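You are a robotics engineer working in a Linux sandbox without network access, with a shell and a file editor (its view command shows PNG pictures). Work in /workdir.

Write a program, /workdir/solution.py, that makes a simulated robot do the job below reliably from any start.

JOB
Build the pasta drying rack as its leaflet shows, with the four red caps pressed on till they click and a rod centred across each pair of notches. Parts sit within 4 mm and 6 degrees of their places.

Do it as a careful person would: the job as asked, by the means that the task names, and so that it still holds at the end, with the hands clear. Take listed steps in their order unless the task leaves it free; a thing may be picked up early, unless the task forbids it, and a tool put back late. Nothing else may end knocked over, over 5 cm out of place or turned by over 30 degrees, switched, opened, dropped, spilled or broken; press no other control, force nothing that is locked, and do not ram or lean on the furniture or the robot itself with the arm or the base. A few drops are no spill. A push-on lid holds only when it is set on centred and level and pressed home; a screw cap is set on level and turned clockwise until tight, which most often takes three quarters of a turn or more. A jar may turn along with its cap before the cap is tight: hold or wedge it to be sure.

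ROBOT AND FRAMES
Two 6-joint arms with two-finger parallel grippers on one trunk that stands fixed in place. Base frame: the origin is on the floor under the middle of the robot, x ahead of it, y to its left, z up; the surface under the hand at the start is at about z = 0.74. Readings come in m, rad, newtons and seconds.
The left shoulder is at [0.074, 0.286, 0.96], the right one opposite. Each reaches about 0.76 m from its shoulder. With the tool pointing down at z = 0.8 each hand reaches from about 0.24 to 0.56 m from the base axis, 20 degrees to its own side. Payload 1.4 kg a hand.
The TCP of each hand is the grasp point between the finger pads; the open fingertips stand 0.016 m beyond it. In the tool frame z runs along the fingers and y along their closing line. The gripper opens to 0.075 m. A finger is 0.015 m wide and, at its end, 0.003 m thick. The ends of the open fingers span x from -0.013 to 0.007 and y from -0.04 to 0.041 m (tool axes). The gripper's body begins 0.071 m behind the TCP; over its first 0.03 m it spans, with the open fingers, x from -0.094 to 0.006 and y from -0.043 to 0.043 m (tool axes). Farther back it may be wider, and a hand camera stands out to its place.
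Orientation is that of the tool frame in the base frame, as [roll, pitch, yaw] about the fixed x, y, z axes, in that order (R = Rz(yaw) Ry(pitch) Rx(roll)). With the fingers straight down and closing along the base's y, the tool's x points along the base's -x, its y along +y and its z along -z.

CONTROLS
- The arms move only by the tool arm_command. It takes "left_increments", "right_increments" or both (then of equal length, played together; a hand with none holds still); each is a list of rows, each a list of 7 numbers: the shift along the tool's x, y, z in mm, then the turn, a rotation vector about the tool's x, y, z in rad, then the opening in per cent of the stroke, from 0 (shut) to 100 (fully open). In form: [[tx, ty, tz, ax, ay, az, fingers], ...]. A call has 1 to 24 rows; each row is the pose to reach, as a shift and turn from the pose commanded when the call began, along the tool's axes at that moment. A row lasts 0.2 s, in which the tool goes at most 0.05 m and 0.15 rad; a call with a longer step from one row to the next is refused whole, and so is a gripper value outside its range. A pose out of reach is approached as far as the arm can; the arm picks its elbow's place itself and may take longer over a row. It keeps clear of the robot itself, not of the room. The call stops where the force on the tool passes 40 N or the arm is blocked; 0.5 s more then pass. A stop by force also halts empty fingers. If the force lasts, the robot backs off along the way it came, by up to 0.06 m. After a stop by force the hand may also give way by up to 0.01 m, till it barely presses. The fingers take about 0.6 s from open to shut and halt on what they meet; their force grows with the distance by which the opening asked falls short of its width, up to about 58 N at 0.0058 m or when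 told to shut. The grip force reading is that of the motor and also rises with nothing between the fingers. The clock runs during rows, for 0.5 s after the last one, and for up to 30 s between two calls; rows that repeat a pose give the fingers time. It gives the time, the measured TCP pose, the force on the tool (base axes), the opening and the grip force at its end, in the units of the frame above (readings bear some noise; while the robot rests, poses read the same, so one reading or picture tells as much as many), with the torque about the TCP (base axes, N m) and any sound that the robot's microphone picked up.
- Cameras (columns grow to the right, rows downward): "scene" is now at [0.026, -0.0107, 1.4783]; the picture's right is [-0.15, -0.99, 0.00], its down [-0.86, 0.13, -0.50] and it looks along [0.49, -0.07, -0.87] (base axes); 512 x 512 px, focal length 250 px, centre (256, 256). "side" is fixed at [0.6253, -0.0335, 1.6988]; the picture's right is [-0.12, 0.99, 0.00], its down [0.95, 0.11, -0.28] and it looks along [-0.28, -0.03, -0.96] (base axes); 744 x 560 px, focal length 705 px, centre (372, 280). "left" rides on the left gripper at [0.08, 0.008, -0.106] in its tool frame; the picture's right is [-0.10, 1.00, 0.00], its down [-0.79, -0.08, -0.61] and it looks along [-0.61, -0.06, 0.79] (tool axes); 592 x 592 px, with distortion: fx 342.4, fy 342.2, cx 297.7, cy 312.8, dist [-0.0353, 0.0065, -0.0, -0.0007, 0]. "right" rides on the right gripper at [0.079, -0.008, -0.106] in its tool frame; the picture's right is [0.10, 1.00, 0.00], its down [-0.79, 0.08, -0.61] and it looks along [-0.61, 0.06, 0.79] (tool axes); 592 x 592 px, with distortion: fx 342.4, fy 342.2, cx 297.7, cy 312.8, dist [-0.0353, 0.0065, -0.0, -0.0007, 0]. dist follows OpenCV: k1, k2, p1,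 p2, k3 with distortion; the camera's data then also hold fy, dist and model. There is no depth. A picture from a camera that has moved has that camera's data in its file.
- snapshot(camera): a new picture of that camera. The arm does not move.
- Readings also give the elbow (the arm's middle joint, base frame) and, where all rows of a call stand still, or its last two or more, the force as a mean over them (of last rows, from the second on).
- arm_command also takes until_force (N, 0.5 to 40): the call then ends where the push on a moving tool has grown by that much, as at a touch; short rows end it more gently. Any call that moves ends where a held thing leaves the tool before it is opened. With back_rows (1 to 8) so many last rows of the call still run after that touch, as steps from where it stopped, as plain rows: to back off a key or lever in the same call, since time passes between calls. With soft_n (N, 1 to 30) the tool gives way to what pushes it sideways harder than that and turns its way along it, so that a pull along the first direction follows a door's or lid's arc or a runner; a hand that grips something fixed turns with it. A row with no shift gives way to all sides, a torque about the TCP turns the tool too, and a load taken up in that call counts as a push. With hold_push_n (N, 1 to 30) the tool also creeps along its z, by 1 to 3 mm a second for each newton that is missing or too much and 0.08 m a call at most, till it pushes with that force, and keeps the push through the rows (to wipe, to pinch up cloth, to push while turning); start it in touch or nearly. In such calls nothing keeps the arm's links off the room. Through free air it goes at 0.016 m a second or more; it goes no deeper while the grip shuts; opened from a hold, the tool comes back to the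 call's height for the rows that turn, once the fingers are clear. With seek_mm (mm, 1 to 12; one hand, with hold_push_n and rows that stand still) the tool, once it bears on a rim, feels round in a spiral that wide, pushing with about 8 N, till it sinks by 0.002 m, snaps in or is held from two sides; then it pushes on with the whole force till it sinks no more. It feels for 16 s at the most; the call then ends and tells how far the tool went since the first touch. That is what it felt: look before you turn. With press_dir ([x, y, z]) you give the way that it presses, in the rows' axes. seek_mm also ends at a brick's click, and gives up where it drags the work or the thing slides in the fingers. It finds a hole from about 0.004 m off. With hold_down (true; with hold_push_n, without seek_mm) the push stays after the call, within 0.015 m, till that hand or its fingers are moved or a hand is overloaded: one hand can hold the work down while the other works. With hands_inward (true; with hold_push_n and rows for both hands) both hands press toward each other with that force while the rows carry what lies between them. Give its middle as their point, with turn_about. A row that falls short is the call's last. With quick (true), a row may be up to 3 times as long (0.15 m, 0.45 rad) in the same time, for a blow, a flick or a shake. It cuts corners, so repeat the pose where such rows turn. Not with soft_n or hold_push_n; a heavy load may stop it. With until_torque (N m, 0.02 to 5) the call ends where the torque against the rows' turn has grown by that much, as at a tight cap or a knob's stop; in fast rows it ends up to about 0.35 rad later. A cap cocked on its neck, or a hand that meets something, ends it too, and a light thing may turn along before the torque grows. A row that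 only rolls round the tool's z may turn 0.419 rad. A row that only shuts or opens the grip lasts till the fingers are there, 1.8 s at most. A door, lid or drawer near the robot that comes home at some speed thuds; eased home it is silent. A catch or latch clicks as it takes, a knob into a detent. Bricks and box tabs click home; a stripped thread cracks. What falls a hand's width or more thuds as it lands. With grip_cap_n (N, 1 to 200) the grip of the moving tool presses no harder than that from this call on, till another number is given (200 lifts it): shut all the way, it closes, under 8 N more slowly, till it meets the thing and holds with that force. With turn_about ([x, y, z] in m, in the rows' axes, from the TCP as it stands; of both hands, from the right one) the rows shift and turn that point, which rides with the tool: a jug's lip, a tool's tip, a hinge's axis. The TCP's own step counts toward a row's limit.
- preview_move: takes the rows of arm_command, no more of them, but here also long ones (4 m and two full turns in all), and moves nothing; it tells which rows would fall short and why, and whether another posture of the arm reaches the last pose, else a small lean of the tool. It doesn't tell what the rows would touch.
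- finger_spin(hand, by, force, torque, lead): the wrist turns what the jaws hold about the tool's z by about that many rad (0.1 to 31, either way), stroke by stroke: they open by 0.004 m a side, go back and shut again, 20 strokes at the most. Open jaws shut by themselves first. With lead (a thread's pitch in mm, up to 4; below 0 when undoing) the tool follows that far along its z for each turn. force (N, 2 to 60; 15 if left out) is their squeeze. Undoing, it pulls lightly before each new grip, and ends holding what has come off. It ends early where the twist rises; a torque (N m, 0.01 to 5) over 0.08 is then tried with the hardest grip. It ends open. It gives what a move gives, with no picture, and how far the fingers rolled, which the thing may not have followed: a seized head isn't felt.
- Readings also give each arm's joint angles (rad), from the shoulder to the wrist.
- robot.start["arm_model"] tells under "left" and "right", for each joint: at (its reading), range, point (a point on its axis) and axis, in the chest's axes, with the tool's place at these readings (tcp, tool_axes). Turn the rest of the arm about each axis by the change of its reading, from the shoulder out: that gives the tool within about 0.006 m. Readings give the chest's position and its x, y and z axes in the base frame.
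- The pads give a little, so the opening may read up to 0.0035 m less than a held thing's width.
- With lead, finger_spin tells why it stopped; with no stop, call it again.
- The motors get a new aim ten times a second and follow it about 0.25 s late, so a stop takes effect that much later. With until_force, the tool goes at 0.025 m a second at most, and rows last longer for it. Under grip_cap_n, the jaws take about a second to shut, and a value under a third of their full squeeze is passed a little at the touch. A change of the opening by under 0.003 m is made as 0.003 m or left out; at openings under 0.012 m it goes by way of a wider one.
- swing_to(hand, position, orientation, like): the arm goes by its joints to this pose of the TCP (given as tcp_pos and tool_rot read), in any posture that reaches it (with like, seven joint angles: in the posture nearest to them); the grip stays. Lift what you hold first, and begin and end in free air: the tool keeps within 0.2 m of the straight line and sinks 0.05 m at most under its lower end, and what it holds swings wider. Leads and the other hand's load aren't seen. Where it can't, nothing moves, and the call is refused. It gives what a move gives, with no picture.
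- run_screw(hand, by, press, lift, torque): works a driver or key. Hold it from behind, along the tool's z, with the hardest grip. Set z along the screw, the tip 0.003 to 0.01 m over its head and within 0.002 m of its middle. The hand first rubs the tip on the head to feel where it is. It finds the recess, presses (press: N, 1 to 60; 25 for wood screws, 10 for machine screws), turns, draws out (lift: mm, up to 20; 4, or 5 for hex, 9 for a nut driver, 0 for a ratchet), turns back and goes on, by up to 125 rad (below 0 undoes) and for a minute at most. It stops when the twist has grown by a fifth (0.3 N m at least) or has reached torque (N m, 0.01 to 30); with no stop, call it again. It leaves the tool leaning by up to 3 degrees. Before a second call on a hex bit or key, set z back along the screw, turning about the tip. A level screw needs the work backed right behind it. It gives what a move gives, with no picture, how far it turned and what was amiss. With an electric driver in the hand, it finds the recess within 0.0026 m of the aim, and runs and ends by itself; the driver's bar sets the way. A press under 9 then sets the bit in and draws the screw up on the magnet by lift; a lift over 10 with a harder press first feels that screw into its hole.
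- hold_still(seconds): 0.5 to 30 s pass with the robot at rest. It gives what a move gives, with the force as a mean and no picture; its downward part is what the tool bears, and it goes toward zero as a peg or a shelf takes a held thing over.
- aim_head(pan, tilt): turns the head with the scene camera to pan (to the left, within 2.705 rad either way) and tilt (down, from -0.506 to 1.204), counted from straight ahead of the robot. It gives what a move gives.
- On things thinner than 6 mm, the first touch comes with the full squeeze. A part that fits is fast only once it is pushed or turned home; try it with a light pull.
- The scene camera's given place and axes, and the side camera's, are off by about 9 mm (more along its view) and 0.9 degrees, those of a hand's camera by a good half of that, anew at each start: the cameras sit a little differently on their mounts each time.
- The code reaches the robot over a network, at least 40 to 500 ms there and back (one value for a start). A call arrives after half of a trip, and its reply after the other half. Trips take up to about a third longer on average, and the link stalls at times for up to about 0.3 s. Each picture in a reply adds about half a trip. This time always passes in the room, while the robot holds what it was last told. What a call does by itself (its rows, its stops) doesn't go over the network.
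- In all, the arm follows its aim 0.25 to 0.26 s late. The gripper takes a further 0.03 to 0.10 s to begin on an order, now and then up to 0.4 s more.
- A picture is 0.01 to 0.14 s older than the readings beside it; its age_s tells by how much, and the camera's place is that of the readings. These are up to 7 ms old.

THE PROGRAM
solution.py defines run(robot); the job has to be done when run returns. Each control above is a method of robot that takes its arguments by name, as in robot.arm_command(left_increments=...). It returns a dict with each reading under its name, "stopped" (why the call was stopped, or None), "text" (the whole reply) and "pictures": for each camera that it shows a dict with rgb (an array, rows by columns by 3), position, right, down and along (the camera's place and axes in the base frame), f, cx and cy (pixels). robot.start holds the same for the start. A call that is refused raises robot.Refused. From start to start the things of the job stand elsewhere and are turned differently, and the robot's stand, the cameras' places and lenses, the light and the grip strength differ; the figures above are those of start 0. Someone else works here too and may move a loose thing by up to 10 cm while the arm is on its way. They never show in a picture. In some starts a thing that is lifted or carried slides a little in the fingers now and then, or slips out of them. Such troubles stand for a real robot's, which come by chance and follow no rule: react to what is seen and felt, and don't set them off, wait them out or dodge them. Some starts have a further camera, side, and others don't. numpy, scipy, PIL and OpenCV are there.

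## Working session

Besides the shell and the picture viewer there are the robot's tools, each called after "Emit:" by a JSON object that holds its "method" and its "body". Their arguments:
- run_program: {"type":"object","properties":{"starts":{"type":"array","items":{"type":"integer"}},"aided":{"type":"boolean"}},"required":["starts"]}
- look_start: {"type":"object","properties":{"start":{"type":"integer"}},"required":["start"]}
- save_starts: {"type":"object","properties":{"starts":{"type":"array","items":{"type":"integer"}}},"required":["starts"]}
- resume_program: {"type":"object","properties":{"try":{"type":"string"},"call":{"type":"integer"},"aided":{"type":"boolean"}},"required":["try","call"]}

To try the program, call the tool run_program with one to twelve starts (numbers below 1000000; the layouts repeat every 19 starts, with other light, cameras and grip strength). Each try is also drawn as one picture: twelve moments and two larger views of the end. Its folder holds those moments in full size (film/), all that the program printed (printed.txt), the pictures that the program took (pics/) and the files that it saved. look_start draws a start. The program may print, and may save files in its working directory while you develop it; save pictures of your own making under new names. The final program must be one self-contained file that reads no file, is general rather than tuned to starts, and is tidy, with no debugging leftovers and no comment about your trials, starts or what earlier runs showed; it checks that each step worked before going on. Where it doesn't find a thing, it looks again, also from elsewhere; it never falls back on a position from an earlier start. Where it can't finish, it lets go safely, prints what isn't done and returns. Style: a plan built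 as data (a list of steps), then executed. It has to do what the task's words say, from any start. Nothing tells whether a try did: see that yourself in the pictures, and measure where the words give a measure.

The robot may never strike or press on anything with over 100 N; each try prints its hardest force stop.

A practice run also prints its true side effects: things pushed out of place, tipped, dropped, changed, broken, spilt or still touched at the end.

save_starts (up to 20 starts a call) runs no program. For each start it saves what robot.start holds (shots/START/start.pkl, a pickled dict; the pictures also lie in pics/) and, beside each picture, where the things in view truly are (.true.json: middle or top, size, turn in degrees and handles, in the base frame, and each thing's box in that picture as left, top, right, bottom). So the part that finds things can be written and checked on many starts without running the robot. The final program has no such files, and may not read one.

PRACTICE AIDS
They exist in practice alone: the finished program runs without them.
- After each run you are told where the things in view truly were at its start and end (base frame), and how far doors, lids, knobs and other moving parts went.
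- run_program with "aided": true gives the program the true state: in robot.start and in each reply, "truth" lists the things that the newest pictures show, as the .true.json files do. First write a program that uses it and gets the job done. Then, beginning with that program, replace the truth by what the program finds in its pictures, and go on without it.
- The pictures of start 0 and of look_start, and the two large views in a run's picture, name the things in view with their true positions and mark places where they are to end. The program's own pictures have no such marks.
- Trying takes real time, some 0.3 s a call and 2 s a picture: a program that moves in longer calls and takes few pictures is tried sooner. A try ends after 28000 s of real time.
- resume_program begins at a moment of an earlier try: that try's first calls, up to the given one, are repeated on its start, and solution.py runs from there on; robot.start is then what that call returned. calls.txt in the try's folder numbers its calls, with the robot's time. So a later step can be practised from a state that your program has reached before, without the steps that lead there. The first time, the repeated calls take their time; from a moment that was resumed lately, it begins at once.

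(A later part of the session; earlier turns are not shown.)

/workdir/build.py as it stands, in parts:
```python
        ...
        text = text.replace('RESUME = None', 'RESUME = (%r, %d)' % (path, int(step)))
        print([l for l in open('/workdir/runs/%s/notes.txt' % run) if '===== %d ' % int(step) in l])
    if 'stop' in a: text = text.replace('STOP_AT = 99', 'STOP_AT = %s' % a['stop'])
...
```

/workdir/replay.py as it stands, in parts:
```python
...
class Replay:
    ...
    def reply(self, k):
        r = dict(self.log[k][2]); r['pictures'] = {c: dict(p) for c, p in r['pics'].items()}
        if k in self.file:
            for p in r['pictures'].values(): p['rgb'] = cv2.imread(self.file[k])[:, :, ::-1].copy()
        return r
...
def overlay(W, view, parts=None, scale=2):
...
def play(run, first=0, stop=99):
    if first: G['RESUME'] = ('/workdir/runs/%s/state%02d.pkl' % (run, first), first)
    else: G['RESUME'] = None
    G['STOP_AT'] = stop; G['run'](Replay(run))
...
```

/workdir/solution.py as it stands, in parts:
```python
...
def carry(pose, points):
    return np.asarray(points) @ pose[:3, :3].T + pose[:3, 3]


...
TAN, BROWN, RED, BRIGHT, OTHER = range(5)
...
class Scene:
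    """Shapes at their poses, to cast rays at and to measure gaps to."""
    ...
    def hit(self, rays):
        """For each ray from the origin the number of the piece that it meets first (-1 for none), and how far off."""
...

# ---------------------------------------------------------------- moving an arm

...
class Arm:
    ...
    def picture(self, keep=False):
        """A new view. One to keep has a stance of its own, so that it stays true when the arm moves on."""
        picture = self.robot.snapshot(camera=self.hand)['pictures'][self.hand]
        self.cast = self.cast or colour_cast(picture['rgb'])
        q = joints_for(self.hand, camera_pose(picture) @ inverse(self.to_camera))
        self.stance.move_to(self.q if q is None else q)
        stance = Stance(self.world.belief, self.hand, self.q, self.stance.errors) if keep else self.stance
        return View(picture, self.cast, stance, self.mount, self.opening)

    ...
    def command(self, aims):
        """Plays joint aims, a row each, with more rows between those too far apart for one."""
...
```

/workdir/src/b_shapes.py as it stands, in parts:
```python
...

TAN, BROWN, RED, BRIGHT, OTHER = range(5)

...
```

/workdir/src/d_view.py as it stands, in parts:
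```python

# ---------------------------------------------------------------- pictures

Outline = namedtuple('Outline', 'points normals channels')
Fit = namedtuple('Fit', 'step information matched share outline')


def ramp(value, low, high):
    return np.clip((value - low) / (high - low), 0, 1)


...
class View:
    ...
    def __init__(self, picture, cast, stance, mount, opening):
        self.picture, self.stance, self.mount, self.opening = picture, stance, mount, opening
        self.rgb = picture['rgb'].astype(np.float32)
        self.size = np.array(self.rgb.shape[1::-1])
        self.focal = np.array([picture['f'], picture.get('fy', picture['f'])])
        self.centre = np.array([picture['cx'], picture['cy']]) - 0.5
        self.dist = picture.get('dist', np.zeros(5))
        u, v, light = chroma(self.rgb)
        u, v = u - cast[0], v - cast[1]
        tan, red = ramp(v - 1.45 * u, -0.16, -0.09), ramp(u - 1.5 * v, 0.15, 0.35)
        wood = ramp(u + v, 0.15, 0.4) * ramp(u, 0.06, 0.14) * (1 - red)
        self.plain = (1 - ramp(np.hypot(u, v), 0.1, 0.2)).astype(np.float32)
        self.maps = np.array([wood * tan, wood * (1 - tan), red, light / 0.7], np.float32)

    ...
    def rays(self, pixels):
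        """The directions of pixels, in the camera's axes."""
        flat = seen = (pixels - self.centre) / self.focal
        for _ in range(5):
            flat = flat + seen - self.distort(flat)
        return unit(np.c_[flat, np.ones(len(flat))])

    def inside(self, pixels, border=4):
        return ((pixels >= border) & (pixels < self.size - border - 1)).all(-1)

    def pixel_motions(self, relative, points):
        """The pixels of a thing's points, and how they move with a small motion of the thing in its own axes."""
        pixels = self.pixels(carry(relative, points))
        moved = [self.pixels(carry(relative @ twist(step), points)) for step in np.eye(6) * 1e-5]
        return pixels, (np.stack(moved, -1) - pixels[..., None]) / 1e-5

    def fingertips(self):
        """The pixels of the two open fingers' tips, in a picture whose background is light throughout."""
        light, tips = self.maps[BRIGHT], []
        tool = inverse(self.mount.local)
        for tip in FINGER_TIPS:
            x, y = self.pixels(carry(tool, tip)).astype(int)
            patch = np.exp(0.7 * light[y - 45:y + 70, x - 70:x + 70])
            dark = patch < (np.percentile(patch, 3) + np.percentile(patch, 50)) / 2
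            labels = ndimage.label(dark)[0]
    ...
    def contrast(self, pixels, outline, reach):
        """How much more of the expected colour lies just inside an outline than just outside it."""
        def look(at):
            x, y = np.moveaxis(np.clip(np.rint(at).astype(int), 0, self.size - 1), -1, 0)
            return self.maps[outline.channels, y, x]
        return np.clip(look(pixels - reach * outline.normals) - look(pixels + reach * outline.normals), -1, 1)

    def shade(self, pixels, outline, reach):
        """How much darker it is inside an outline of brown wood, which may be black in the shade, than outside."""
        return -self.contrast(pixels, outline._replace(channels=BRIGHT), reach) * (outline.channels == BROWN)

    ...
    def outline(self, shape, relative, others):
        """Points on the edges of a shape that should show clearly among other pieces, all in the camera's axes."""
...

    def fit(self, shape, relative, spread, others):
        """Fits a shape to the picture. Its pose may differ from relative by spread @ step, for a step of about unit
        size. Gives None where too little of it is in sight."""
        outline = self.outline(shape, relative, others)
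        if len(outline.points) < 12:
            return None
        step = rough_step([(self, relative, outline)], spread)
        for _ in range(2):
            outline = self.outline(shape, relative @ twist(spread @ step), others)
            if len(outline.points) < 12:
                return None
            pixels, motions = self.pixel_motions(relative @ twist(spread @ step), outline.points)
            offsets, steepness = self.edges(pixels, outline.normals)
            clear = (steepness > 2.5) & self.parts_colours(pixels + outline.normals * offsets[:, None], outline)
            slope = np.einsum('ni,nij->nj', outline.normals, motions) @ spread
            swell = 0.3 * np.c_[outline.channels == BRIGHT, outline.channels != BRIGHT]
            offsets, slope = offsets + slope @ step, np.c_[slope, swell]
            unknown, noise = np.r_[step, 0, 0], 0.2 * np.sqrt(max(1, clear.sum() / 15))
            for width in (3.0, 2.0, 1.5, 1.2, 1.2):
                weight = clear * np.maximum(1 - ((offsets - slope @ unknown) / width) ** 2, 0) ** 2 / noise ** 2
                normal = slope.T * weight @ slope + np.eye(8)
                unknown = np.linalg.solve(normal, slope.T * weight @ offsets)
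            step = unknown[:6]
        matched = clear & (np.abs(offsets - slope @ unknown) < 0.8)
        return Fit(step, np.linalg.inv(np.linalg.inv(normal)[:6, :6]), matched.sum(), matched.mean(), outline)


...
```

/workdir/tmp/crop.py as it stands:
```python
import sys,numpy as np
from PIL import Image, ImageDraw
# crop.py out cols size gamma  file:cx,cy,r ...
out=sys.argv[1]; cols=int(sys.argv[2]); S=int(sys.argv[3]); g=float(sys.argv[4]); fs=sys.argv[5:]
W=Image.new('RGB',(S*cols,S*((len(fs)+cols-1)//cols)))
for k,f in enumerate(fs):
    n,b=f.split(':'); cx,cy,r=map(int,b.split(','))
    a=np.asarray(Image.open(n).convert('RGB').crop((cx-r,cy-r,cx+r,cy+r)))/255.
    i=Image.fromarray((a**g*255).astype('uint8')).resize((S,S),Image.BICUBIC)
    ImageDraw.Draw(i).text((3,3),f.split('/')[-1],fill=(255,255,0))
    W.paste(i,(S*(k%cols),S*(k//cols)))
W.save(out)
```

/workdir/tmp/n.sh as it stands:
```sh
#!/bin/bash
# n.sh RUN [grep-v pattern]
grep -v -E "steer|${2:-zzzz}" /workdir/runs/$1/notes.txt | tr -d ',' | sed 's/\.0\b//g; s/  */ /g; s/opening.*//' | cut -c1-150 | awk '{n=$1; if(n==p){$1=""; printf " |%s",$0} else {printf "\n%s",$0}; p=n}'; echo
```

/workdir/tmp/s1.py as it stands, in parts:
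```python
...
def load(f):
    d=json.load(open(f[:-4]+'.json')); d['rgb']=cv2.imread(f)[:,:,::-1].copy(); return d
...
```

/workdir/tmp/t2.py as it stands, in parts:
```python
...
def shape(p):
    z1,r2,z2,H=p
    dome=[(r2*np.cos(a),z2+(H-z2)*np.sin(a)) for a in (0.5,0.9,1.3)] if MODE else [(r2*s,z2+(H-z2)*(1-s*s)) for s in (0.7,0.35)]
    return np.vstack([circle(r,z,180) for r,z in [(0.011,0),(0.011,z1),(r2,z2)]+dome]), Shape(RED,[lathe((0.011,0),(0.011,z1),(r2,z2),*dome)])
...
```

View /workdir/tmp/m.png

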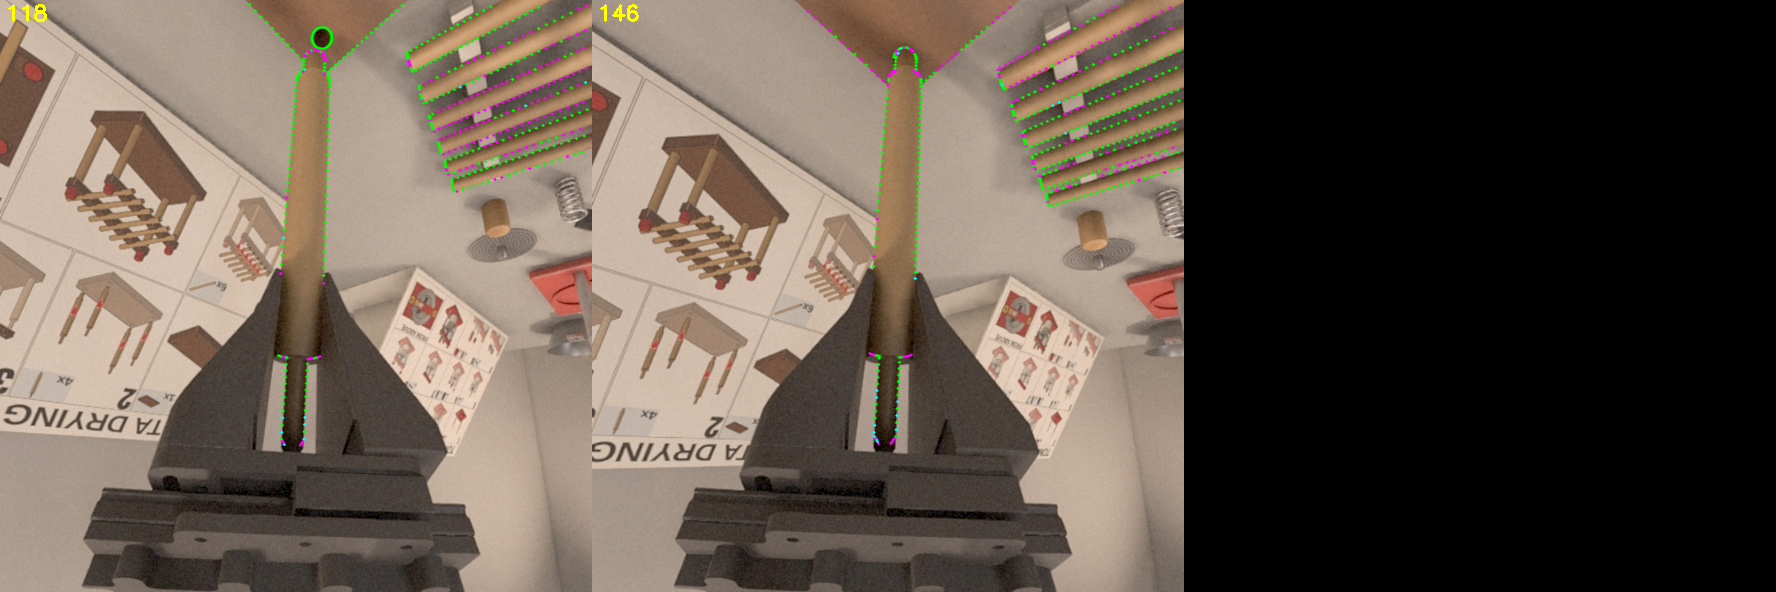

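```bash
cd /workdir && cp tmp/m.png tmp/m0.png; python3 tmp/ov.py 022_start6 3 4 4 6 111:295,400,65 114:295,400,65 118:295,400,65 118:315,55,40 2>&1 | tail -3; python3 tmp/ov.py 022_start6 3 4 4 4 111:295,400,65 114:295,400,65 118:295,400,65 146:295,400,65; cat tmp/pic.py; cat tmp/t5.py
```

```text
"""pic.py RUN cols size gamma  n:cx,cy,r ...  (n = my call count)"""
import sys,subprocess; sys.path.insert(0,'/workdir'); import replay
r=replay.Replay(sys.argv[1]); a=[]
for x in sys.argv[5:]:
    n,b=(x.split(':')+['296,296,296'])[:2]; k=int(n)-r.first; k=max(j for j in r.file if j<=k); a.append(r.file[k]+':'+b)
subprocess.run(['python3','/workdir/tmp/crop.py','/workdir/tmp/m.png',*sys.argv[2:5],*a])
import sys,os,pickle; sys.path.insert(0,'/workdir'); import replay,cv2; RUN=sys.argv[1]; replay.setup('/workdir/runs/%s/solution.py'%RUN); G=replay.G; globals().update({k:v for k,v in G.items() if k!='__name__'})
def nt(*a):
    if a[0]=='  entered': raise Halt()
G['note']=nt
tr=World.track; ti=World.take_in; F=[]
def g(self,view,parts):
    r=ti(self,view,parts); F.append([(int(f.matched),round(float(f.share),2)) for f in r.values()]); return r
def f(W,view,parts,*d):
    F.clear(); r=tr(W,view,parts,*d); p=parts[0]; n=Recorder.current.count
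    T=Recorder.current.truth; T=T['things'] if isinstance(T,dict) else T
    if p.kind is not POSTS: return r
    M=shift(*TB['centre'][:2]) @ turn(2, np.radians((TB['yaw'] + 180) % 180 - 90)) @ BASES.rest @ inverse(W.base.pose)
    c=carry(M@p.pose,[0,0,0.0815]); e=min([c-x['centre'] for x in T],key=np.linalg.norm)
    print(n,mm(e),F,mm(p.local[:3,3]) if p.parent else '')
    return r
TB=[x for x in replay.Replay(RUN).log[0][2]['truth'] if x['name']=='rack base'][0]
World.track=f; World.take_in=g
replay.play(RUN,int(sys.argv[2]),int(sys.argv[2])+1)
```

View /workdir/tmp/m.png

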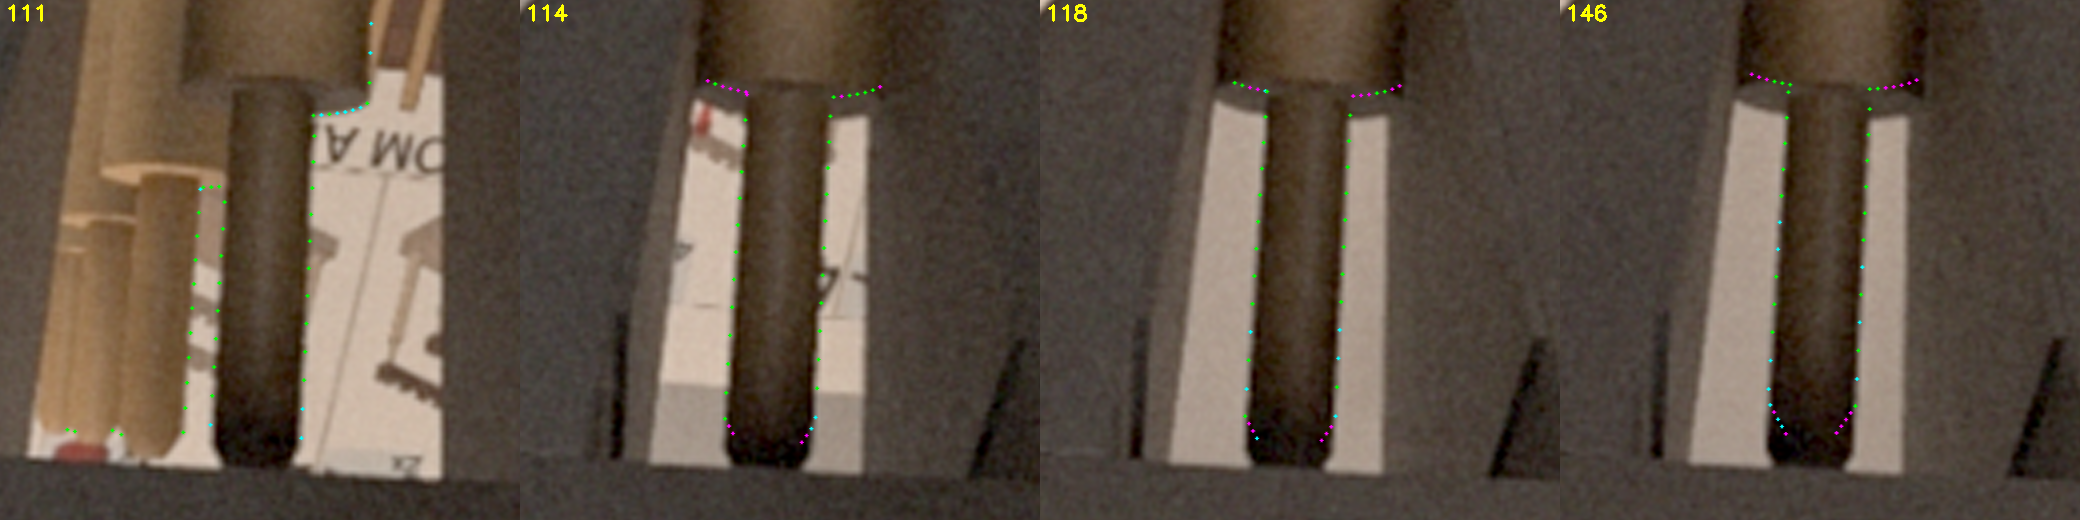

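```bash
cd /workdir && python3 - <<'E'
import re
p='src/d_view.py'; s=open(p).read()
s=s.replace("Outline = namedtuple('Outline', 'points normals channels')","Outline = namedtuple('Outline', 'points normals channels dim')")
s=s.replace('''        """How much darker it is inside an outline of brown wood, which may be black in the shade, than outside."""
        return -self.contrast(pixels, outline._replace(channels=BRIGHT), reach) * (outline.channels == BROWN)''','''        """How much darker it is inside an outline than outside, where it may be too dim to show its colour."""
        return -self.contrast(pixels, outline._replace(channels=BRIGHT), reach) * outline.dim''')
s=s.replace('''        pixels = self.pixels(carry(relative, points))
        keep = self.inside(pixels)
        if not keep.any():
            return Outline(points[keep], normals[keep], channels[keep])
        points, normals, channels, pixels = points[keep], normals[keep], channels[keep], pixels[keep]
        scene, distance = Scene([(shape, relative)] + others), np.linalg.norm(carry(relative, points), axis=1)
        within, _ = scene.hit(self.rays(pixels - 2 * normals))
        beyond, depth = scene.hit(self.rays(pixels + 3 * normals))
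        free = (scene.colours[beyond] != shape.colour) & (depth > distance - 0.012)
        keep = (within == 0) & np.where(channels == BRIGHT, beyond == 0, free)
        return Outline(points[keep], normals[keep], channels[keep])
''','''        pixels, distance = self.pixels(carry(relative, points)), np.linalg.norm(carry(relative, points), axis=1)
        keep, dim = self.inside(pixels), np.zeros(len(points), bool)
        if keep.any():
            scene = Scene([(shape, relative)] + others)
            within, _ = scene.hit(self.rays((pixels - 2 * normals)[keep]))
            beyond, depth = scene.hit(self.rays((pixels + 3 * normals)[keep]))
            free = (scene.colours[beyond] != shape.colour) & (depth > distance[keep] - 0.012)
            dim[keep] = (channels[keep] == BROWN) | (distance[keep] < HAND_SHADE) & (depth > HAND_SHADE + 0.03)
            keep[keep] = (within == 0) & np.where(channels[keep] == BRIGHT, beyond == 0, free)
        return Outline(points[keep], normals[keep], channels[keep], dim[keep])
''')
s=s.replace("Fit = namedtuple('Fit', 'step information matched share outline')\n","Fit = namedtuple('Fit', 'step information matched share outline')\nHAND_SHADE = 0.135\n")
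open(p,'w').write(s)
E
cat > tmp/force.py <<'E'
"""force.py NEW RUN steps : replays up to the first 'entered' of each step with the present view code (run-022 control flow)"""
import sys,os,re,pickle; sys.path.insert(0,'/workdir'); import replay,numpy as np
RUN=sys.argv[2]; src=open('/workdir/runs/%s/solution.py'%RUN).read()
if int(sys.argv[1]):
    a=src.index('# ---------------------------------------------------------------- pictures'); b=src.index('# ---------------------------------------------------------------- moving an arm')
    src=src[:a]+open('/workdir/src/d_view.py').read()+open('/workdir/src/e_world.py').read()+src[b:]
G=replay.G; exec(compile(src,'sol','exec'),G)
N=open('/workdir/runs/%s/notes.txt'%RUN).read().splitlines(); MISS={int(l[1:].split(']')[0]) for l in N if ' miss ' in l}; ENT={int(l[1:].split(']')[0]) for l in N if ' entered ' in l}
def ga(self,name):
    def call(**a):
        R=G['Recorder'].current; k=R.count+1
        if name=='snapshot':
            while self.log[k][0]!=name: k+=1; R.count+=1
        elif self.log[k][0]=='snapshot':
            R.count-=1; return self.reply(max(j for j in range(k) if self.log[j][0]!='snapshot'))
        return self.reply(k)
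    return call
replay.Replay.__getattr__=ga
def home_in(arm,look,goal,points,tol):
    while True:
        look(); n=G['Recorder'].current.count
        if n+2 not in MISS: return
        arm.command([arm.aim])
G['home_in']=home_in; out=[]
def note(*a):
    if os.environ.get('L') and a[0]=='  load': print(G['Recorder'].current.count,*a)
    if a[0]=='truth' and G['Recorder'].current.count in ENT:
        e=np.array(eval(a[1][a[1].index('['):])); out.append(e); raise G['Halt']()
G['note']=note
for step in eval(sys.argv[3]):
    if os.path.exists('/workdir/runs/%s/state%02d.pkl'%(RUN,step)): replay.play(RUN,step,step+1)
print('RES',sys.argv[1],RUN,*[str(e.round().astype(int).tolist()).replace(' ','') for e in out])
E
for new in 0 1; do (for s in 1 2 3 4 5 6; do OMP_NUM_THREADS=1 python3 tmp/force.py $new 022_start$s "range(3,7)" 2>&1 | grep -E "RES|Error"; done > tmp/o$new.txt) & done; wait; cat tmp/o0.txt tmp/o1.txt
```

```text
RES 0 022_start1 [1,1,-2] [0,0,0] [2,1,0] [2,1,-5]
RES 0 022_start2 [2,2,-4] [1,0,0] [0,-1,-1] [3,0,-4]
RES 0 022_start3 [0,0,0] [0,1,-1] [3,2,-5] [2,0,-1]
RES 0 022_start4 [3,2,-2] [0,-1,-1] [1,0,-1] [0,0,-2]
RES 0 022_start5 [0,0,0] [1,0,-1] [2,2,-4] [1,0,0]
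RES 0 022_start6 [4,3,-4] [0,0,0] [1,1,0] [0,0,-1]
RES 1 022_start1 [0,0,0] [1,0,0] [1,0,0]
RES 1 022_start2 [2,2,-4] [2,0,0] [0,-1,-1] [3,0,-4]
RES 1 022_start3 [0,0,0] [0,1,-1] [2,0,-3] [2,0,-1]
RES 1 022_start4 [0,-1,-2] [2,1,-1] [0,0,-2]
RES 1 022_start5 [0,0,0] [1,0,-1] [1,2,-3] [1,0,0]
RES 1 022_start6 [4,2,-3] [0,0,0] [1,1,-1] [0,1,-1]
```

```bash
cd /workdir && cat >> tmp/force.py <<'E'
E
python3 - <<'E'
s=open('/workdir/tmp/force.py').read()
s=s.replace("G['note']=note\n","""G['note']=note
if os.environ.get('OV'):
    import cv2; ims=[]; tr=G['World'].track; X,Y,R=map(int,os.environ.get('AT','295,400,65').split(','))
    def f(self,view,parts,*a,**k):
        r=tr(self,view,parts,*a,**k); n=G['Recorder'].current.count
        if parts[0].kind.name!='base' and n in eval(os.environ['OV']):
            im=replay.overlay(self,view,scale=3)[max(Y-R,0)*3:(Y+R)*3,(X-R)*3:(X+R)*3].copy(); cv2.putText(im,str(n),(5,20),0,0.7,(0,255,255),2); ims.append(im); cv2.imwrite('/workdir/tmp/m.png',np.hstack(ims))
        return r
    G['World'].track=f
""")
open('/workdir/tmp/force.py','w').write(s)
E
V=1 L=1 OV=111,114,118,132,146 python3 tmp/force.py 1 022_start6 [3]
```

```text
114   load True [-0.7, 0.5, -0.2, -3.4, 2.9, 1.2] opening 16.8
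118   load True [-0.2, -0.0, 0.2, -0.5, 1.7, -2.5] opening 16.8
120   load True [-0.1, 0.0, 0.1, 0.2, 1.2, -0.2] opening 16.8
122   load True [-0.1, 0.0, 0.1, 0.3, 0.8, 0.0] opening 16.8
124   load True [-0.1, 0.0, 0.1, -1.3, 0.9, -2.4] opening 16.8
126   load True [-0.1, 0.0, 0.1, -0.6, 0.9, -1.2] opening 16.8
128   load True [-0.1, 0.0, 0.1, -0.6, 0.6, -1.2] opening 16.8
130   load True [-0.1, 0.0, 0.1, -0.8, 0.7, -1.5] opening 16.8
132   load True [-0.1, -0.0, 0.0, -1.2, 0.5, -2.0] opening 16.8
134   load True [-0.0, -0.0, 0.0, -1.0, 0.3, -1.6] opening 16.8
136   load True [-0.0, -0.0, 0.0, -0.5, 0.3, -0.9] opening 16.8
138   load True [-0.0, 0.0, 0.0, -0.2, 0.2, -0.5] opening 16.8
140   load True [0.0, -0.0, -0.0, -0.9, 0.1, -1.4] opening 16.8
142   load True [-0.0, 0.0, 0.0, -0.4, 0.3, -0.7] opening 16.8
144   load True [-0.0, -0.0, 0.0, -0.5, 0.2, -0.8] opening 16.8
146   load True [-0.3, 0.1, 3.7, 0.3, 11.0, -1.8] opening 16.8
RES 1 022_start6 [4,2,-3]
```

View /workdir/tmp/m.png

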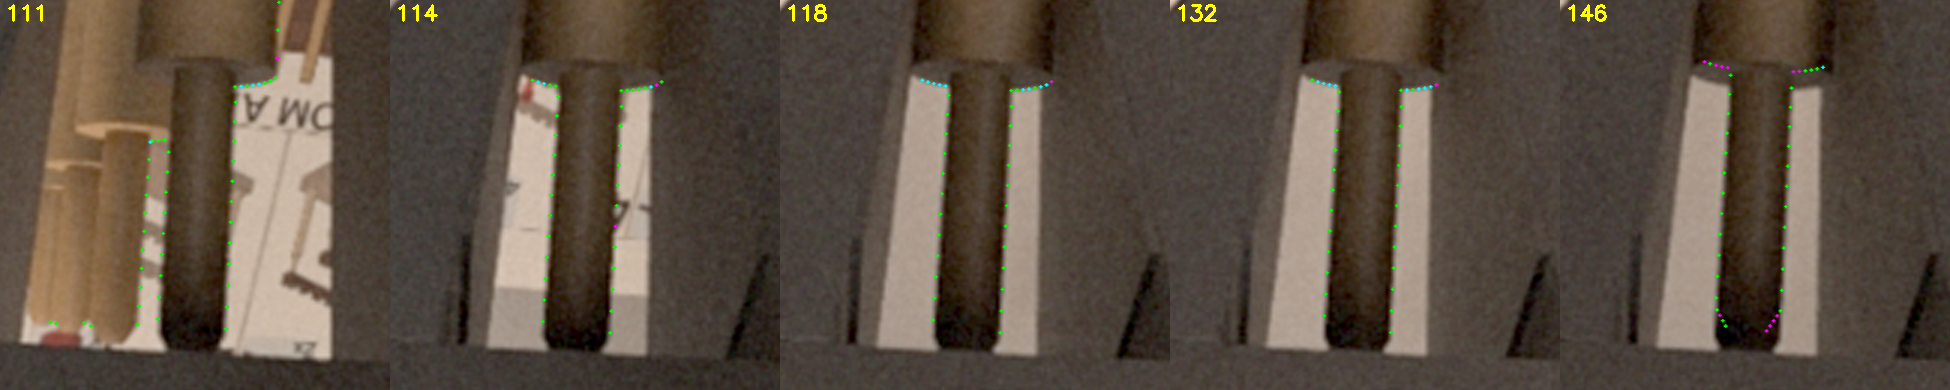

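```bash
cd /workdir && sed -i 's/HAND_SHADE = 0.135/HAND_SHADE = 0.155/; s/(depth > HAND_SHADE + 0.03)/(depth > HAND_SHADE + 0.02)/' src/d_view.py; for ss in "1 2 3" "4 5 6"; do (for s in $ss; do OMP_NUM_THREADS=1 python3 tmp/force.py 1 022_start$s "range(3,7)" 2>&1 | grep -E "RES|Error"; done > "tmp/o$ss.txt") & done; wait; cat "tmp/o1 2 3.txt" "tmp/o4 5 6.txt"; L=1 OV=75,77,79,81,83,85,87,89,91 python3 tmp/force.py 1 022_start2 [3]
```

```text
RES 1 022_start1 [0,0,0] [1,0,0] [2,1,-5]
RES 1 022_start2 [1,0,0] [0,-1,-1] [2,0,0]
RES 1 022_start3 [0,0,0] [0,1,-1] [1,0,-1] [2,0,-1]
RES 1 022_start4 [1,0,0] [0,-1,-2] [1,1,-1] [0,0,-2]
RES 1 022_start5 [1,0,0] [1,0,-1] [0,1,0] [1,0,0]
RES 1 022_start6 [2,1,0] [0,0,0] [1,2,-1] [0,0,-1]
81   load True [-0.4, -0.1, 0.2, 0.0, -0.5, -4.0] opening 16.7
fit the far left post: the right arm fell short of its way
Not done: fit the far left post; fit the far right post; fit the near left post; fit the near right post; fit the far rail; fit the near rail; fit the far left cap; fit the far right cap; fit the near left cap; fit the near right cap; fit the rod 1; fit the rod 2; fit the rod 3; fit the rod 4; fit the rod 5; fit the rod 6
RES 1 022_start2
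```

View /workdir/tmp/m.png

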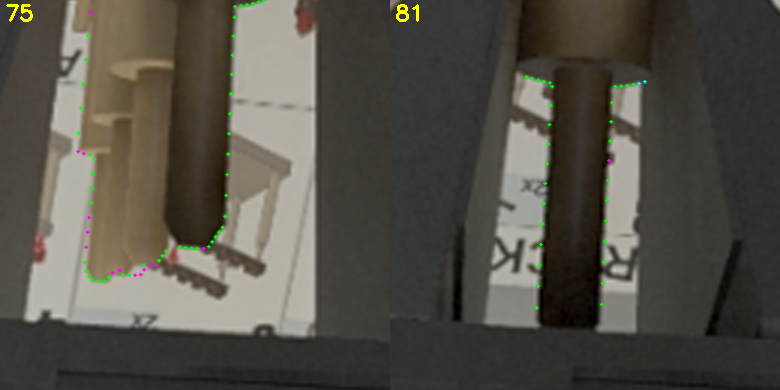

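```bash
cd /workdir && bash tmp/n.sh 022_start1 | sed -n '/===== 6/,/===== 7/p' | cut -c1-200;  V=1 L=1 OV=171,173,175,177,181,183,185 AT=295,380,65 python3 tmp/force.py 1 022_start1 [6]
```

```text
[160] rack oo.o | left True [[-0.3 -0.1 -0.3] [-0.2 0.1 -0.3]] | truth post[0.8 -0.3 -0.1] | ===== 6 fit the near right post clock 232 cpu 51.24 | choice right -0.48 [542.7 -290.1 767.2] tilt 24 spin 
[167] miss [[-1.1 0.1 5.6]]
[169] miss [[-1 -0.1 -1]]
[171] at grasp [0.1 0 0.3]
[172] at grasp [-0.2 0.4 0.4]
[173] shut 16.8 [0 0.3 -1.4]
[175] load True [-0.4 0.4 0 -1.2 0.1 -1.1] 
[177] rack oooo | load True [-1 0.1 1 -0.7 6.8 -1.3]
[179] rack oooo | load True [-0.1 0 0 -0.8 0.9 -1.1] | miss [[-0.8 0.2 12.3] [-0.6 0.2 12.3]]
[181] rack oooo | load True [0 -0 -0 -1.1 -0.3 -1.8] | miss [[0.6 -0.1 7.4] [0.4 -0 7.4]]
[183] rack oooo | load True [0 -0 -0 -1 -0.1 -1.7] | miss [[-0.5 -0.2 2.1] [-0.6 -0.2 2.1]]
[185] rack oooo | load True [1.3 0.1 4.1 -5.5 27 2.2] | entered [[0.5 0.7 16] [1.1 0.7 16]] | truth post[2.3 0.6 -5]
[187] pressed 3 [12.4 3.6 2.8] [1.9 1.2 3.8] []
[189] rack oooo | load True [3.3 -0.2 -1.5 -0.6 178.1 2.3] | seated [[-3.2 -1 4.6] [1.4 0.1 4.4]]
[193] rack ooooo | left True [[-2.3 -0.9 -0.1] [-1.7 -0.6 -0.1]] | truth post[0.3 -0.2 -0] | ===== 7 fit the far rail clock 276.4 cpu 58.1 | choice right -1.61 [356.6 -98.2 740.1] tilt 36 spin 0.00
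175   load True [-0.4, 0.4, -0.0, -1.0, -0.3, -0.9] opening 16.8
177   load True [-0.3, 0.0, 0.3, -0.8, 1.9, -1.4] opening 16.8
179   load True [-0.1, 0.0, 0.1, -1.2, 1.1, -2.1] opening 16.6
181   load True [-0.1, 0.0, 0.1, -0.7, 0.5, -1.2] opening 16.6
183   load True [-0.1, 0.0, 0.1, -1.1, 0.7, -2.0] opening 16.6
185   load True [0.9, 0.1, 4.5, -5.4, 30.2, 2.6] opening 16.6
RES 1 022_start1 [2,1,-5]
```

View /workdir/tmp/m.png

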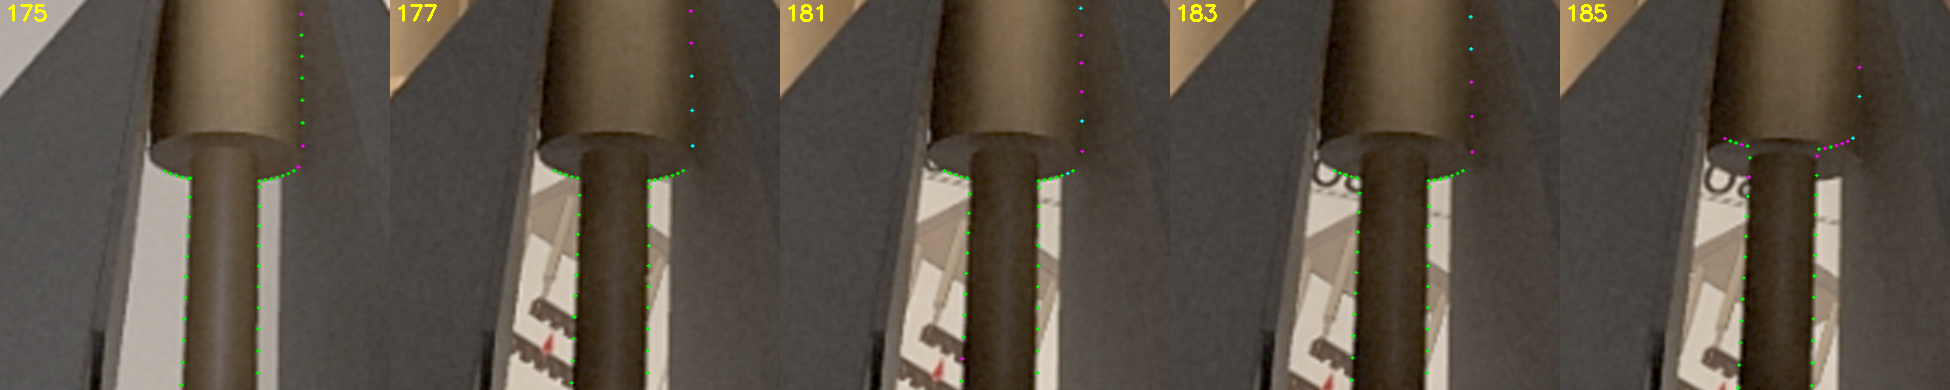

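```bash
cd /workdir && for s in 2 4 5; do bash tmp/n.sh 022_start$s | sed -n '/===== 13/,$p' | grep -E "seated|left T|left F|left N" | sed 's/load True [^|]*|//; s/=====.*choice/ choice/' | cut -c1-200; done; tail -3 runs/022_start2/printed.txt
```

```text
[570] rack ooo.ooo.ooo | left True [[-0.1 -1 1.2] [-0.3 -1.2 1.2]] | truth cap[-0.3 0.8 -0.5] |  choice right -0.88 [462.9 136.1 758.7] tilt 24 spin 0.17 end
[603] rack oooooooo..o |  seated [[2.6 -0.3 0.6] [2.6 -0 2.5]]
[607] rack oooooooo..oo | left True [[4.5 -0.5 -0.9] [4.5 -0.7 -1.1]] | truth rod[-0.1 0.3 -0.1] |  choice right -0.76 [460.8 108.9 758.3] tilt 16 spin 0.17 end
[647] rack oooooooo..oo |  seated [[1.9 -0 0.5] [1.9 0.3 2]]
[651] rack oo.oooooooooo | left True [[3.7 0.2 -0.1] [3.7 0.3 -0.5]] | truth rod[-0 -0.1 0] |  choice right -0.91 [464.4 163.1 758.4] tilt 20 spin 0.35 end
[694] rack ooooooooooooo |  seated [[0 0.2 0] [0 0.6 0.7]]
[698] rack oooooooooooooo | left True [[-0 0.1 0.2] [0 0.4 0]] | truth rod[-0.3 -0.2 -0] |  choice left -0.82 [467.8 217.1 757.7] tilt 20 spin 0.00 end
[725] rack oooooooooooooo |  seated [[-0.5 -0.4 -0.3] [-0.5 -0.4 0.4]]
[729] rack ooooooooooooooo | left True [[-0.4 -0.3 -0.2] [-0.4 0.4 -0.7]] | truth rod[-0.1 -0.6 -0.1] |  choice left -0.75 [466 190 757.7] tilt 16 spin 0.00 end
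[773] rack ooooooo.ooooooo |  seated [[-0.4 -0.3 0.1] [-0.4 -0.6 0.1]]
[777] rack oooooooooooooooo | left True [[-0.1 0.5 -0.5] [-0.2 0.4 -1]] | truth rod[-0.5 -0.5 -0.2] |  choice left -0.88 [459.7 81.8 757.7] tilt 20 spin 6.11 end
[807] rack ooooooo.oo.ooooo |  seated [[0 0.1 -0.9] [0 -0.4 -1.6]]
[811] rack o.ooooo.oo.oooooo | left True [[-0.5 0.4 -0.5] [-0.5 0.1 -0.4]] | truth rod[0.5 -0.7 -0.1] | ===== 19 end clock 1132 cpu 257.9
[505] rack o.o..o..o.o | left True [[0.3 -0 -0.2] [0.2 -0 -0.2]] | truth cap[0.1 0.2 101.5] |  choice right -0.88 [495.7 116.8 758.5] tilt 28 spin 0.00 end
[539] rack oooooooo..o |  seated [[2.9 0.1 1.4] [2.9 -0.6 3.1]]
[543] rack ooXooooo..oo | left True [[3.2 0.3 0.9] [3.2 0.3 -0.2]] | truth rod[0.5 -0.1 -0] |  choice right -0.85 [492.3 143.7 758.6] tilt 24 spin 0.17 end
[577] rack oooooooo.ooo |  seated [[0.7 -0.1 0.8] [0.7 0.5 1.1]]
[581] rack ooooooooooooo | left True [[3 -0.6 -1.1] [3 -0.5 -1.4]] | truth rod[0.1 0.5 -0.2] |  choice left -0.93 [483.1 224.3 757.9] tilt 24 spin 0.00 end
[612] rack ooooooooooooo |  seated [[-0.2 -0.5 -0] [-0.2 0.3 0.4]]
[616] rack oooooooooooooo | left True [[-0.6 -0.6 -0.3] [-0.6 -0.5 -0.7]] | truth rod[0.5 0.1 -0.2] |  choice left -0.86 [486.2 197.4 758] tilt 20 spin 0.00 end
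[655] rack oooooooooooooo |  seated [[0.4 -0.7 -0.5] [0.4 -0.4 0]]
[659] rack ooooooooooooooo | left True [[1.1 -0.5 -0.9] [1.1 0.4 -1.1]] | truth rod[0.9 -0.6 -0.2] |  choice left -0.79 [489.4 170.4 758.1] tilt 20 spin 0.00 end
[691] rack ooooooooooooooo |  seated [[-0.6 -0.5 -0.2] [-0.6 -0.5 0.1]]
[695] rack oooooooooooooooo | left True [[-0.2 -0.4 -0.9] [-0.2 -0.4 -1.3]] | truth rod[1.2 0.3 -0.3] |  choice left -0.85 [499.2 89.6 757.8] tilt 20 spin 6.11 end
[726] rack ooooooo.oo.ooooo |  seated [[0 -0.1 -0.4] [0 -0.2 -0]]
[730] rack o.ooooo.oo.oooooo | left True [[0.1 0.5 -0.9] [0.1 0.6 -1.2]] | truth rod[1.1 -0.3 -0.3] | ===== 19 end clock 1350 cpu 222.4
[508] rack ooooooo.ooo | left True [[-0.4 0 1] [-0.5 0 1]] | truth cap[1.1 0.7 -0.4] |  choice left -0.96 [454 295.9 758] tilt 20 spin 0.00 end
[537] rack ooo.ooo...o |  seated [[0.1 -0.9 -0.5] [0.1 -1 0.2]]
[541] rack ooo.ooo.o.oo | left True [[-0.2 -0.5 -0.3] [-0.2 -0.7 -0.7]] | truth rod[0.8 -0.1 -0] |  choice left -0.86 [456 241.8 758.7] tilt 24 spin 0.00 end
[571] rack oooooooo..o. |  seated [[-0.1 -0.7 -0.2] [-0.1 -1.2 0.6]]
[575] rack oooooooo..ooo | left True [[0.3 0.5 -1.2] [0.3 0.3 -1.1]] | truth rod[0.3 -0.3 -0.1] |  choice left -0.80 [455.8 268.9 757.8] tilt 20 spin 0.00 end
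[603] rack ooooooooooooo |  seated [[0.6 -0.7 -0.1] [0.6 -0.8 0.4]]
[607] rack oooooooooooooo | left True [[0.6 0.3 -0.9] [0.6 0.3 -1.1]] | truth rod[0.6 -0.4 -0.2] |  choice left -0.73 [458 214.9 758.8] tilt 20 spin 0.00 end
[636] rack oooooooooooooo |  seated [[0.3 -0.7 -0.2] [0.3 -0.7 0.8]]
[640] rack ooooooooooooooo | left True [[1.2 -0.7 -1.3] [1.2 -0.7 -1.4]] | truth rod[0.7 0.7 -0.1] |  choice left -0.67 [460.8 187.9 758.9] tilt 16 spin 0.00 end
[671] rack ooooooo.ooooooo |  seated [[0.4 -0.8 -1.2] [0.4 -0.9 -0.5]]
[675] rack oo.oooo.oooooooo | left True [[1.4 -0.7 -1.6] [1.4 -0.3 -1.6]] | truth rod[0.4 0.5 -0.1] |  choice left -0.77 [460.1 160.5 757.7] tilt 20 spin 6.11 end
[706] rack ooooooo.oo.ooooo |  seated [[0.5 0 -0.4] [0.4 -0.1 -0.2]]
[710] rack o.ooooo.oo.oooooo | left True [[0.8 0.5 -1.5] [0.8 0.8 -1.5]] | truth rod[0 0.1 -0.1] | ===== 19 end clock 1163 cpu 198.3
```

```bash
cd /workdir && cat > tmp/fin.py <<'E'
"""fin.py RUN... : the last true places of the rack's parts, in the base's axes (aided runs)"""
import sys,pickle,glob,numpy as np
for pat in sys.argv[1:]:
  for d in sorted(glob.glob('/workdir/runs/%s*'%pat)):
    L=pickle.load(open(d+'/log.pkl','rb')); T=[r['truth'] for n,a,r in L if r.get('truth')]
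    if not T: continue
    T=T[-1]; b=[t for t in T if t['name']=='rack base']
    if not b: print(d,'no base'); continue
    b=b[0]; y=np.radians((b['yaw']+180)%180-90); R=np.array([[np.cos(y),np.sin(y)],[-np.sin(y),np.cos(y)]])
    print(d.split('/')[-1],*['%s%s'%(t['name'].split()[1],np.r_[R@(np.array(t['centre'][:2])-b['centre'][:2])*1000,t['centre'][2]*1000].round().astype(int).tolist()) for t in T if t is not b])
E
python3 tmp/fin.py 022_start{2,4,5}
```

```text
022_start2 post[52, 110, 849] post[51, -110, 849] post[-51, 110, 850] post[-53, -110, 849] rail[52, 0, 929] rail[-51, 1, 929] rod[-1, 17, 935] rod[0, 50, 935] rod[0, -16, 935] rod[3, -83, 935] rod[2, -49, 935] rod[-1, 83, 935] cap[-51, 110, 951] cap[-53, -110, 951] cap[51, -110, 951]
022_start4 post[51, 111, 849] post[52, -109, 849] post[-53, 110, 849] post[-52, -110, 849] rail[51, 0, 929] rail[-53, 0, 929] rod[-4, -17, 935] rod[-2, 17, 935] rod[-4, 49, 935] rod[0, -50, 935] rod[1, -82, 935] rod[-2, 83, 935] cap[52, -109, 951] cap[51, 111, 951] cap[-53, 110, 951]
022_start5 post[53, 110, 849] post[52, -110, 849] post[-52, 110, 849] post[-53, -110, 849] rail[52, 0, 929] rail[-51, 0, 929] rod[-2, -83, 935] rod[-1, -17, 935] rod[-2, -49, 935] rod[0, 15, 935] rod[0, 48, 935] rod[0, 82, 935] cap[-52, 110, 951] cap[52, -110, 951] cap[-53, -110, 951]
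```

```bash
cd /workdir && python3 - <<'E'
p='src/d_view.py'; s=open(p).read()
s=s.replace("'points normals channels dim')","'points normals channels')")
s=s.replace('''        """How much darker it is inside an outline than outside, where it may be too dim to show its colour."""
        return -self.contrast(pixels, outline._replace(channels=BRIGHT), reach) * outline.dim''','''        """How much darker it is inside an outline of brown wood, which may be black in the shade, than outside."""
        return -self.contrast(pixels, outline._replace(channels=BRIGHT), reach) * (outline.channels == BROWN)''')
a=s.index("        keep, dim = self.inside(pixels)"); b=s.index("    def fit(self")
s=s[:a]+'''        keep = self.inside(pixels)
        points, normals, channels, pixels, distance = (a[keep] for a in (points, normals, channels, pixels, distance))
        if not keep.any():
            return Outline(points, normals, channels)
        scene = Scene([(shape, relative)] + others)
        within, _ = scene.hit(self.rays(pixels - 2 * normals))
        beyond, depth = scene.hit(self.rays(pixels + 3 * normals))
        free = (scene.colours[beyond] != shape.colour) & (depth > distance - 0.012)
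        keep = (within == 0) & np.where(channels == BRIGHT, beyond == 0, free)
        channels[(channels == TAN) & (distance < HAND_SHADE) & (depth > HAND_SHADE + 0.02)] = TAN_OR_DARK
        return Outline(points[keep], normals[keep], channels[keep])

'''+s[b:]
s=s.replace('''        self.plain = (1 - ramp(np.hypot(u, v), 0.1, 0.2)).astype(np.float32)
        self.maps = np.array([wood * tan, wood * (1 - tan), red, light / 0.7], np.float32)''','''        dark = ramp(np.percentile(light[::4, ::4], 80) - light, 0.4, 0.7) * (1 - wood * (1 - tan))
        self.maps = np.array([wood * tan, wood * (1 - tan), red, light / 0.7, np.maximum(wood * tan, dark)], np.float32)''')
s=s.replace("HAND_SHADE = 0.155\n","# Up to this distance from the camera, light wood may lie in the hand's shade and show no colour.\nHAND_SHADE = 0.155\n")
open(p,'w').write(s)
p='src/b_shapes.py'; s=open(p).read()
s=s.replace("TAN, BROWN, RED, BRIGHT, OTHER = range(5)","TAN, BROWN, RED, BRIGHT, TAN_OR_DARK, OTHER = range(6)")
open(p,'w').write(s)
p='tmp/force.py'; s=open(p).read()
s=s.replace("G=replay.G;","    src=src.replace('BRIGHT, OTHER = range(5)','BRIGHT, TAN_OR_DARK, OTHER = range(6)')\nG=replay.G;")
open(p,'w').write(s)
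E
grep -n plain src/*.py; for ss in "1 2 3" "4 5 6"; do (for s in $ss; do OMP_NUM_THREADS=1 python3 tmp/force.py 1 022_start$s "range(3,7)" 2>&1 | grep -E "RES|Error"; done > "tmp/o$ss.txt") & done; wait; cat "tmp/o1 2 3.txt" "tmp/o4 5 6.txt";  L=1 OV=175,177,183,185 AT=295,380,65 python3 tmp/force.py 1 022_start1 [6]
```

```text
src/e_world.py:101:        that explains the view better. Tells for each part that is in sight whether it is there."""
RES 1 022_start1 [0,0,0] [0,0,0] [1,0,0] [0,0,0]
RES 1 022_start2 [1,0,0] [0,0,-1] [1,-1,0]
RES 1 022_start3 [0,0,0] [0,1,-1] [1,0,-1] [2,1,-1]
RES 1 022_start4 [1,0,0] [0,-1,-1] [1,1,-1] [0,0,-2]
RES 1 022_start5 [0,0,0] [1,0,-1] [0,1,0] [1,0,0]
RES 1 022_start6 [2,1,0] [0,0,-1] [1,1,-1] [0,0,-1]
175   load True [-0.4, 0.4, -0.0, -1.1, -0.1, -1.1] opening 16.8
177   load True [-0.3, 0.0, 0.3, -0.9, 2.1, -1.4] opening 16.8
179   load True [-0.1, 0.0, 0.1, -1.1, 1.0, -1.7] opening 16.6
181   load True [-0.1, 0.0, 0.1, -0.9, 0.5, -1.6] opening 16.6
183   load True [-0.1, 0.0, 0.1, -1.0, 0.5, -1.7] opening 16.6
185   load True [0.2, 0.0, -0.4, -4.4, 38.5, 3.0] opening 16.6
RES 1 022_start1 [0,0,0]
```

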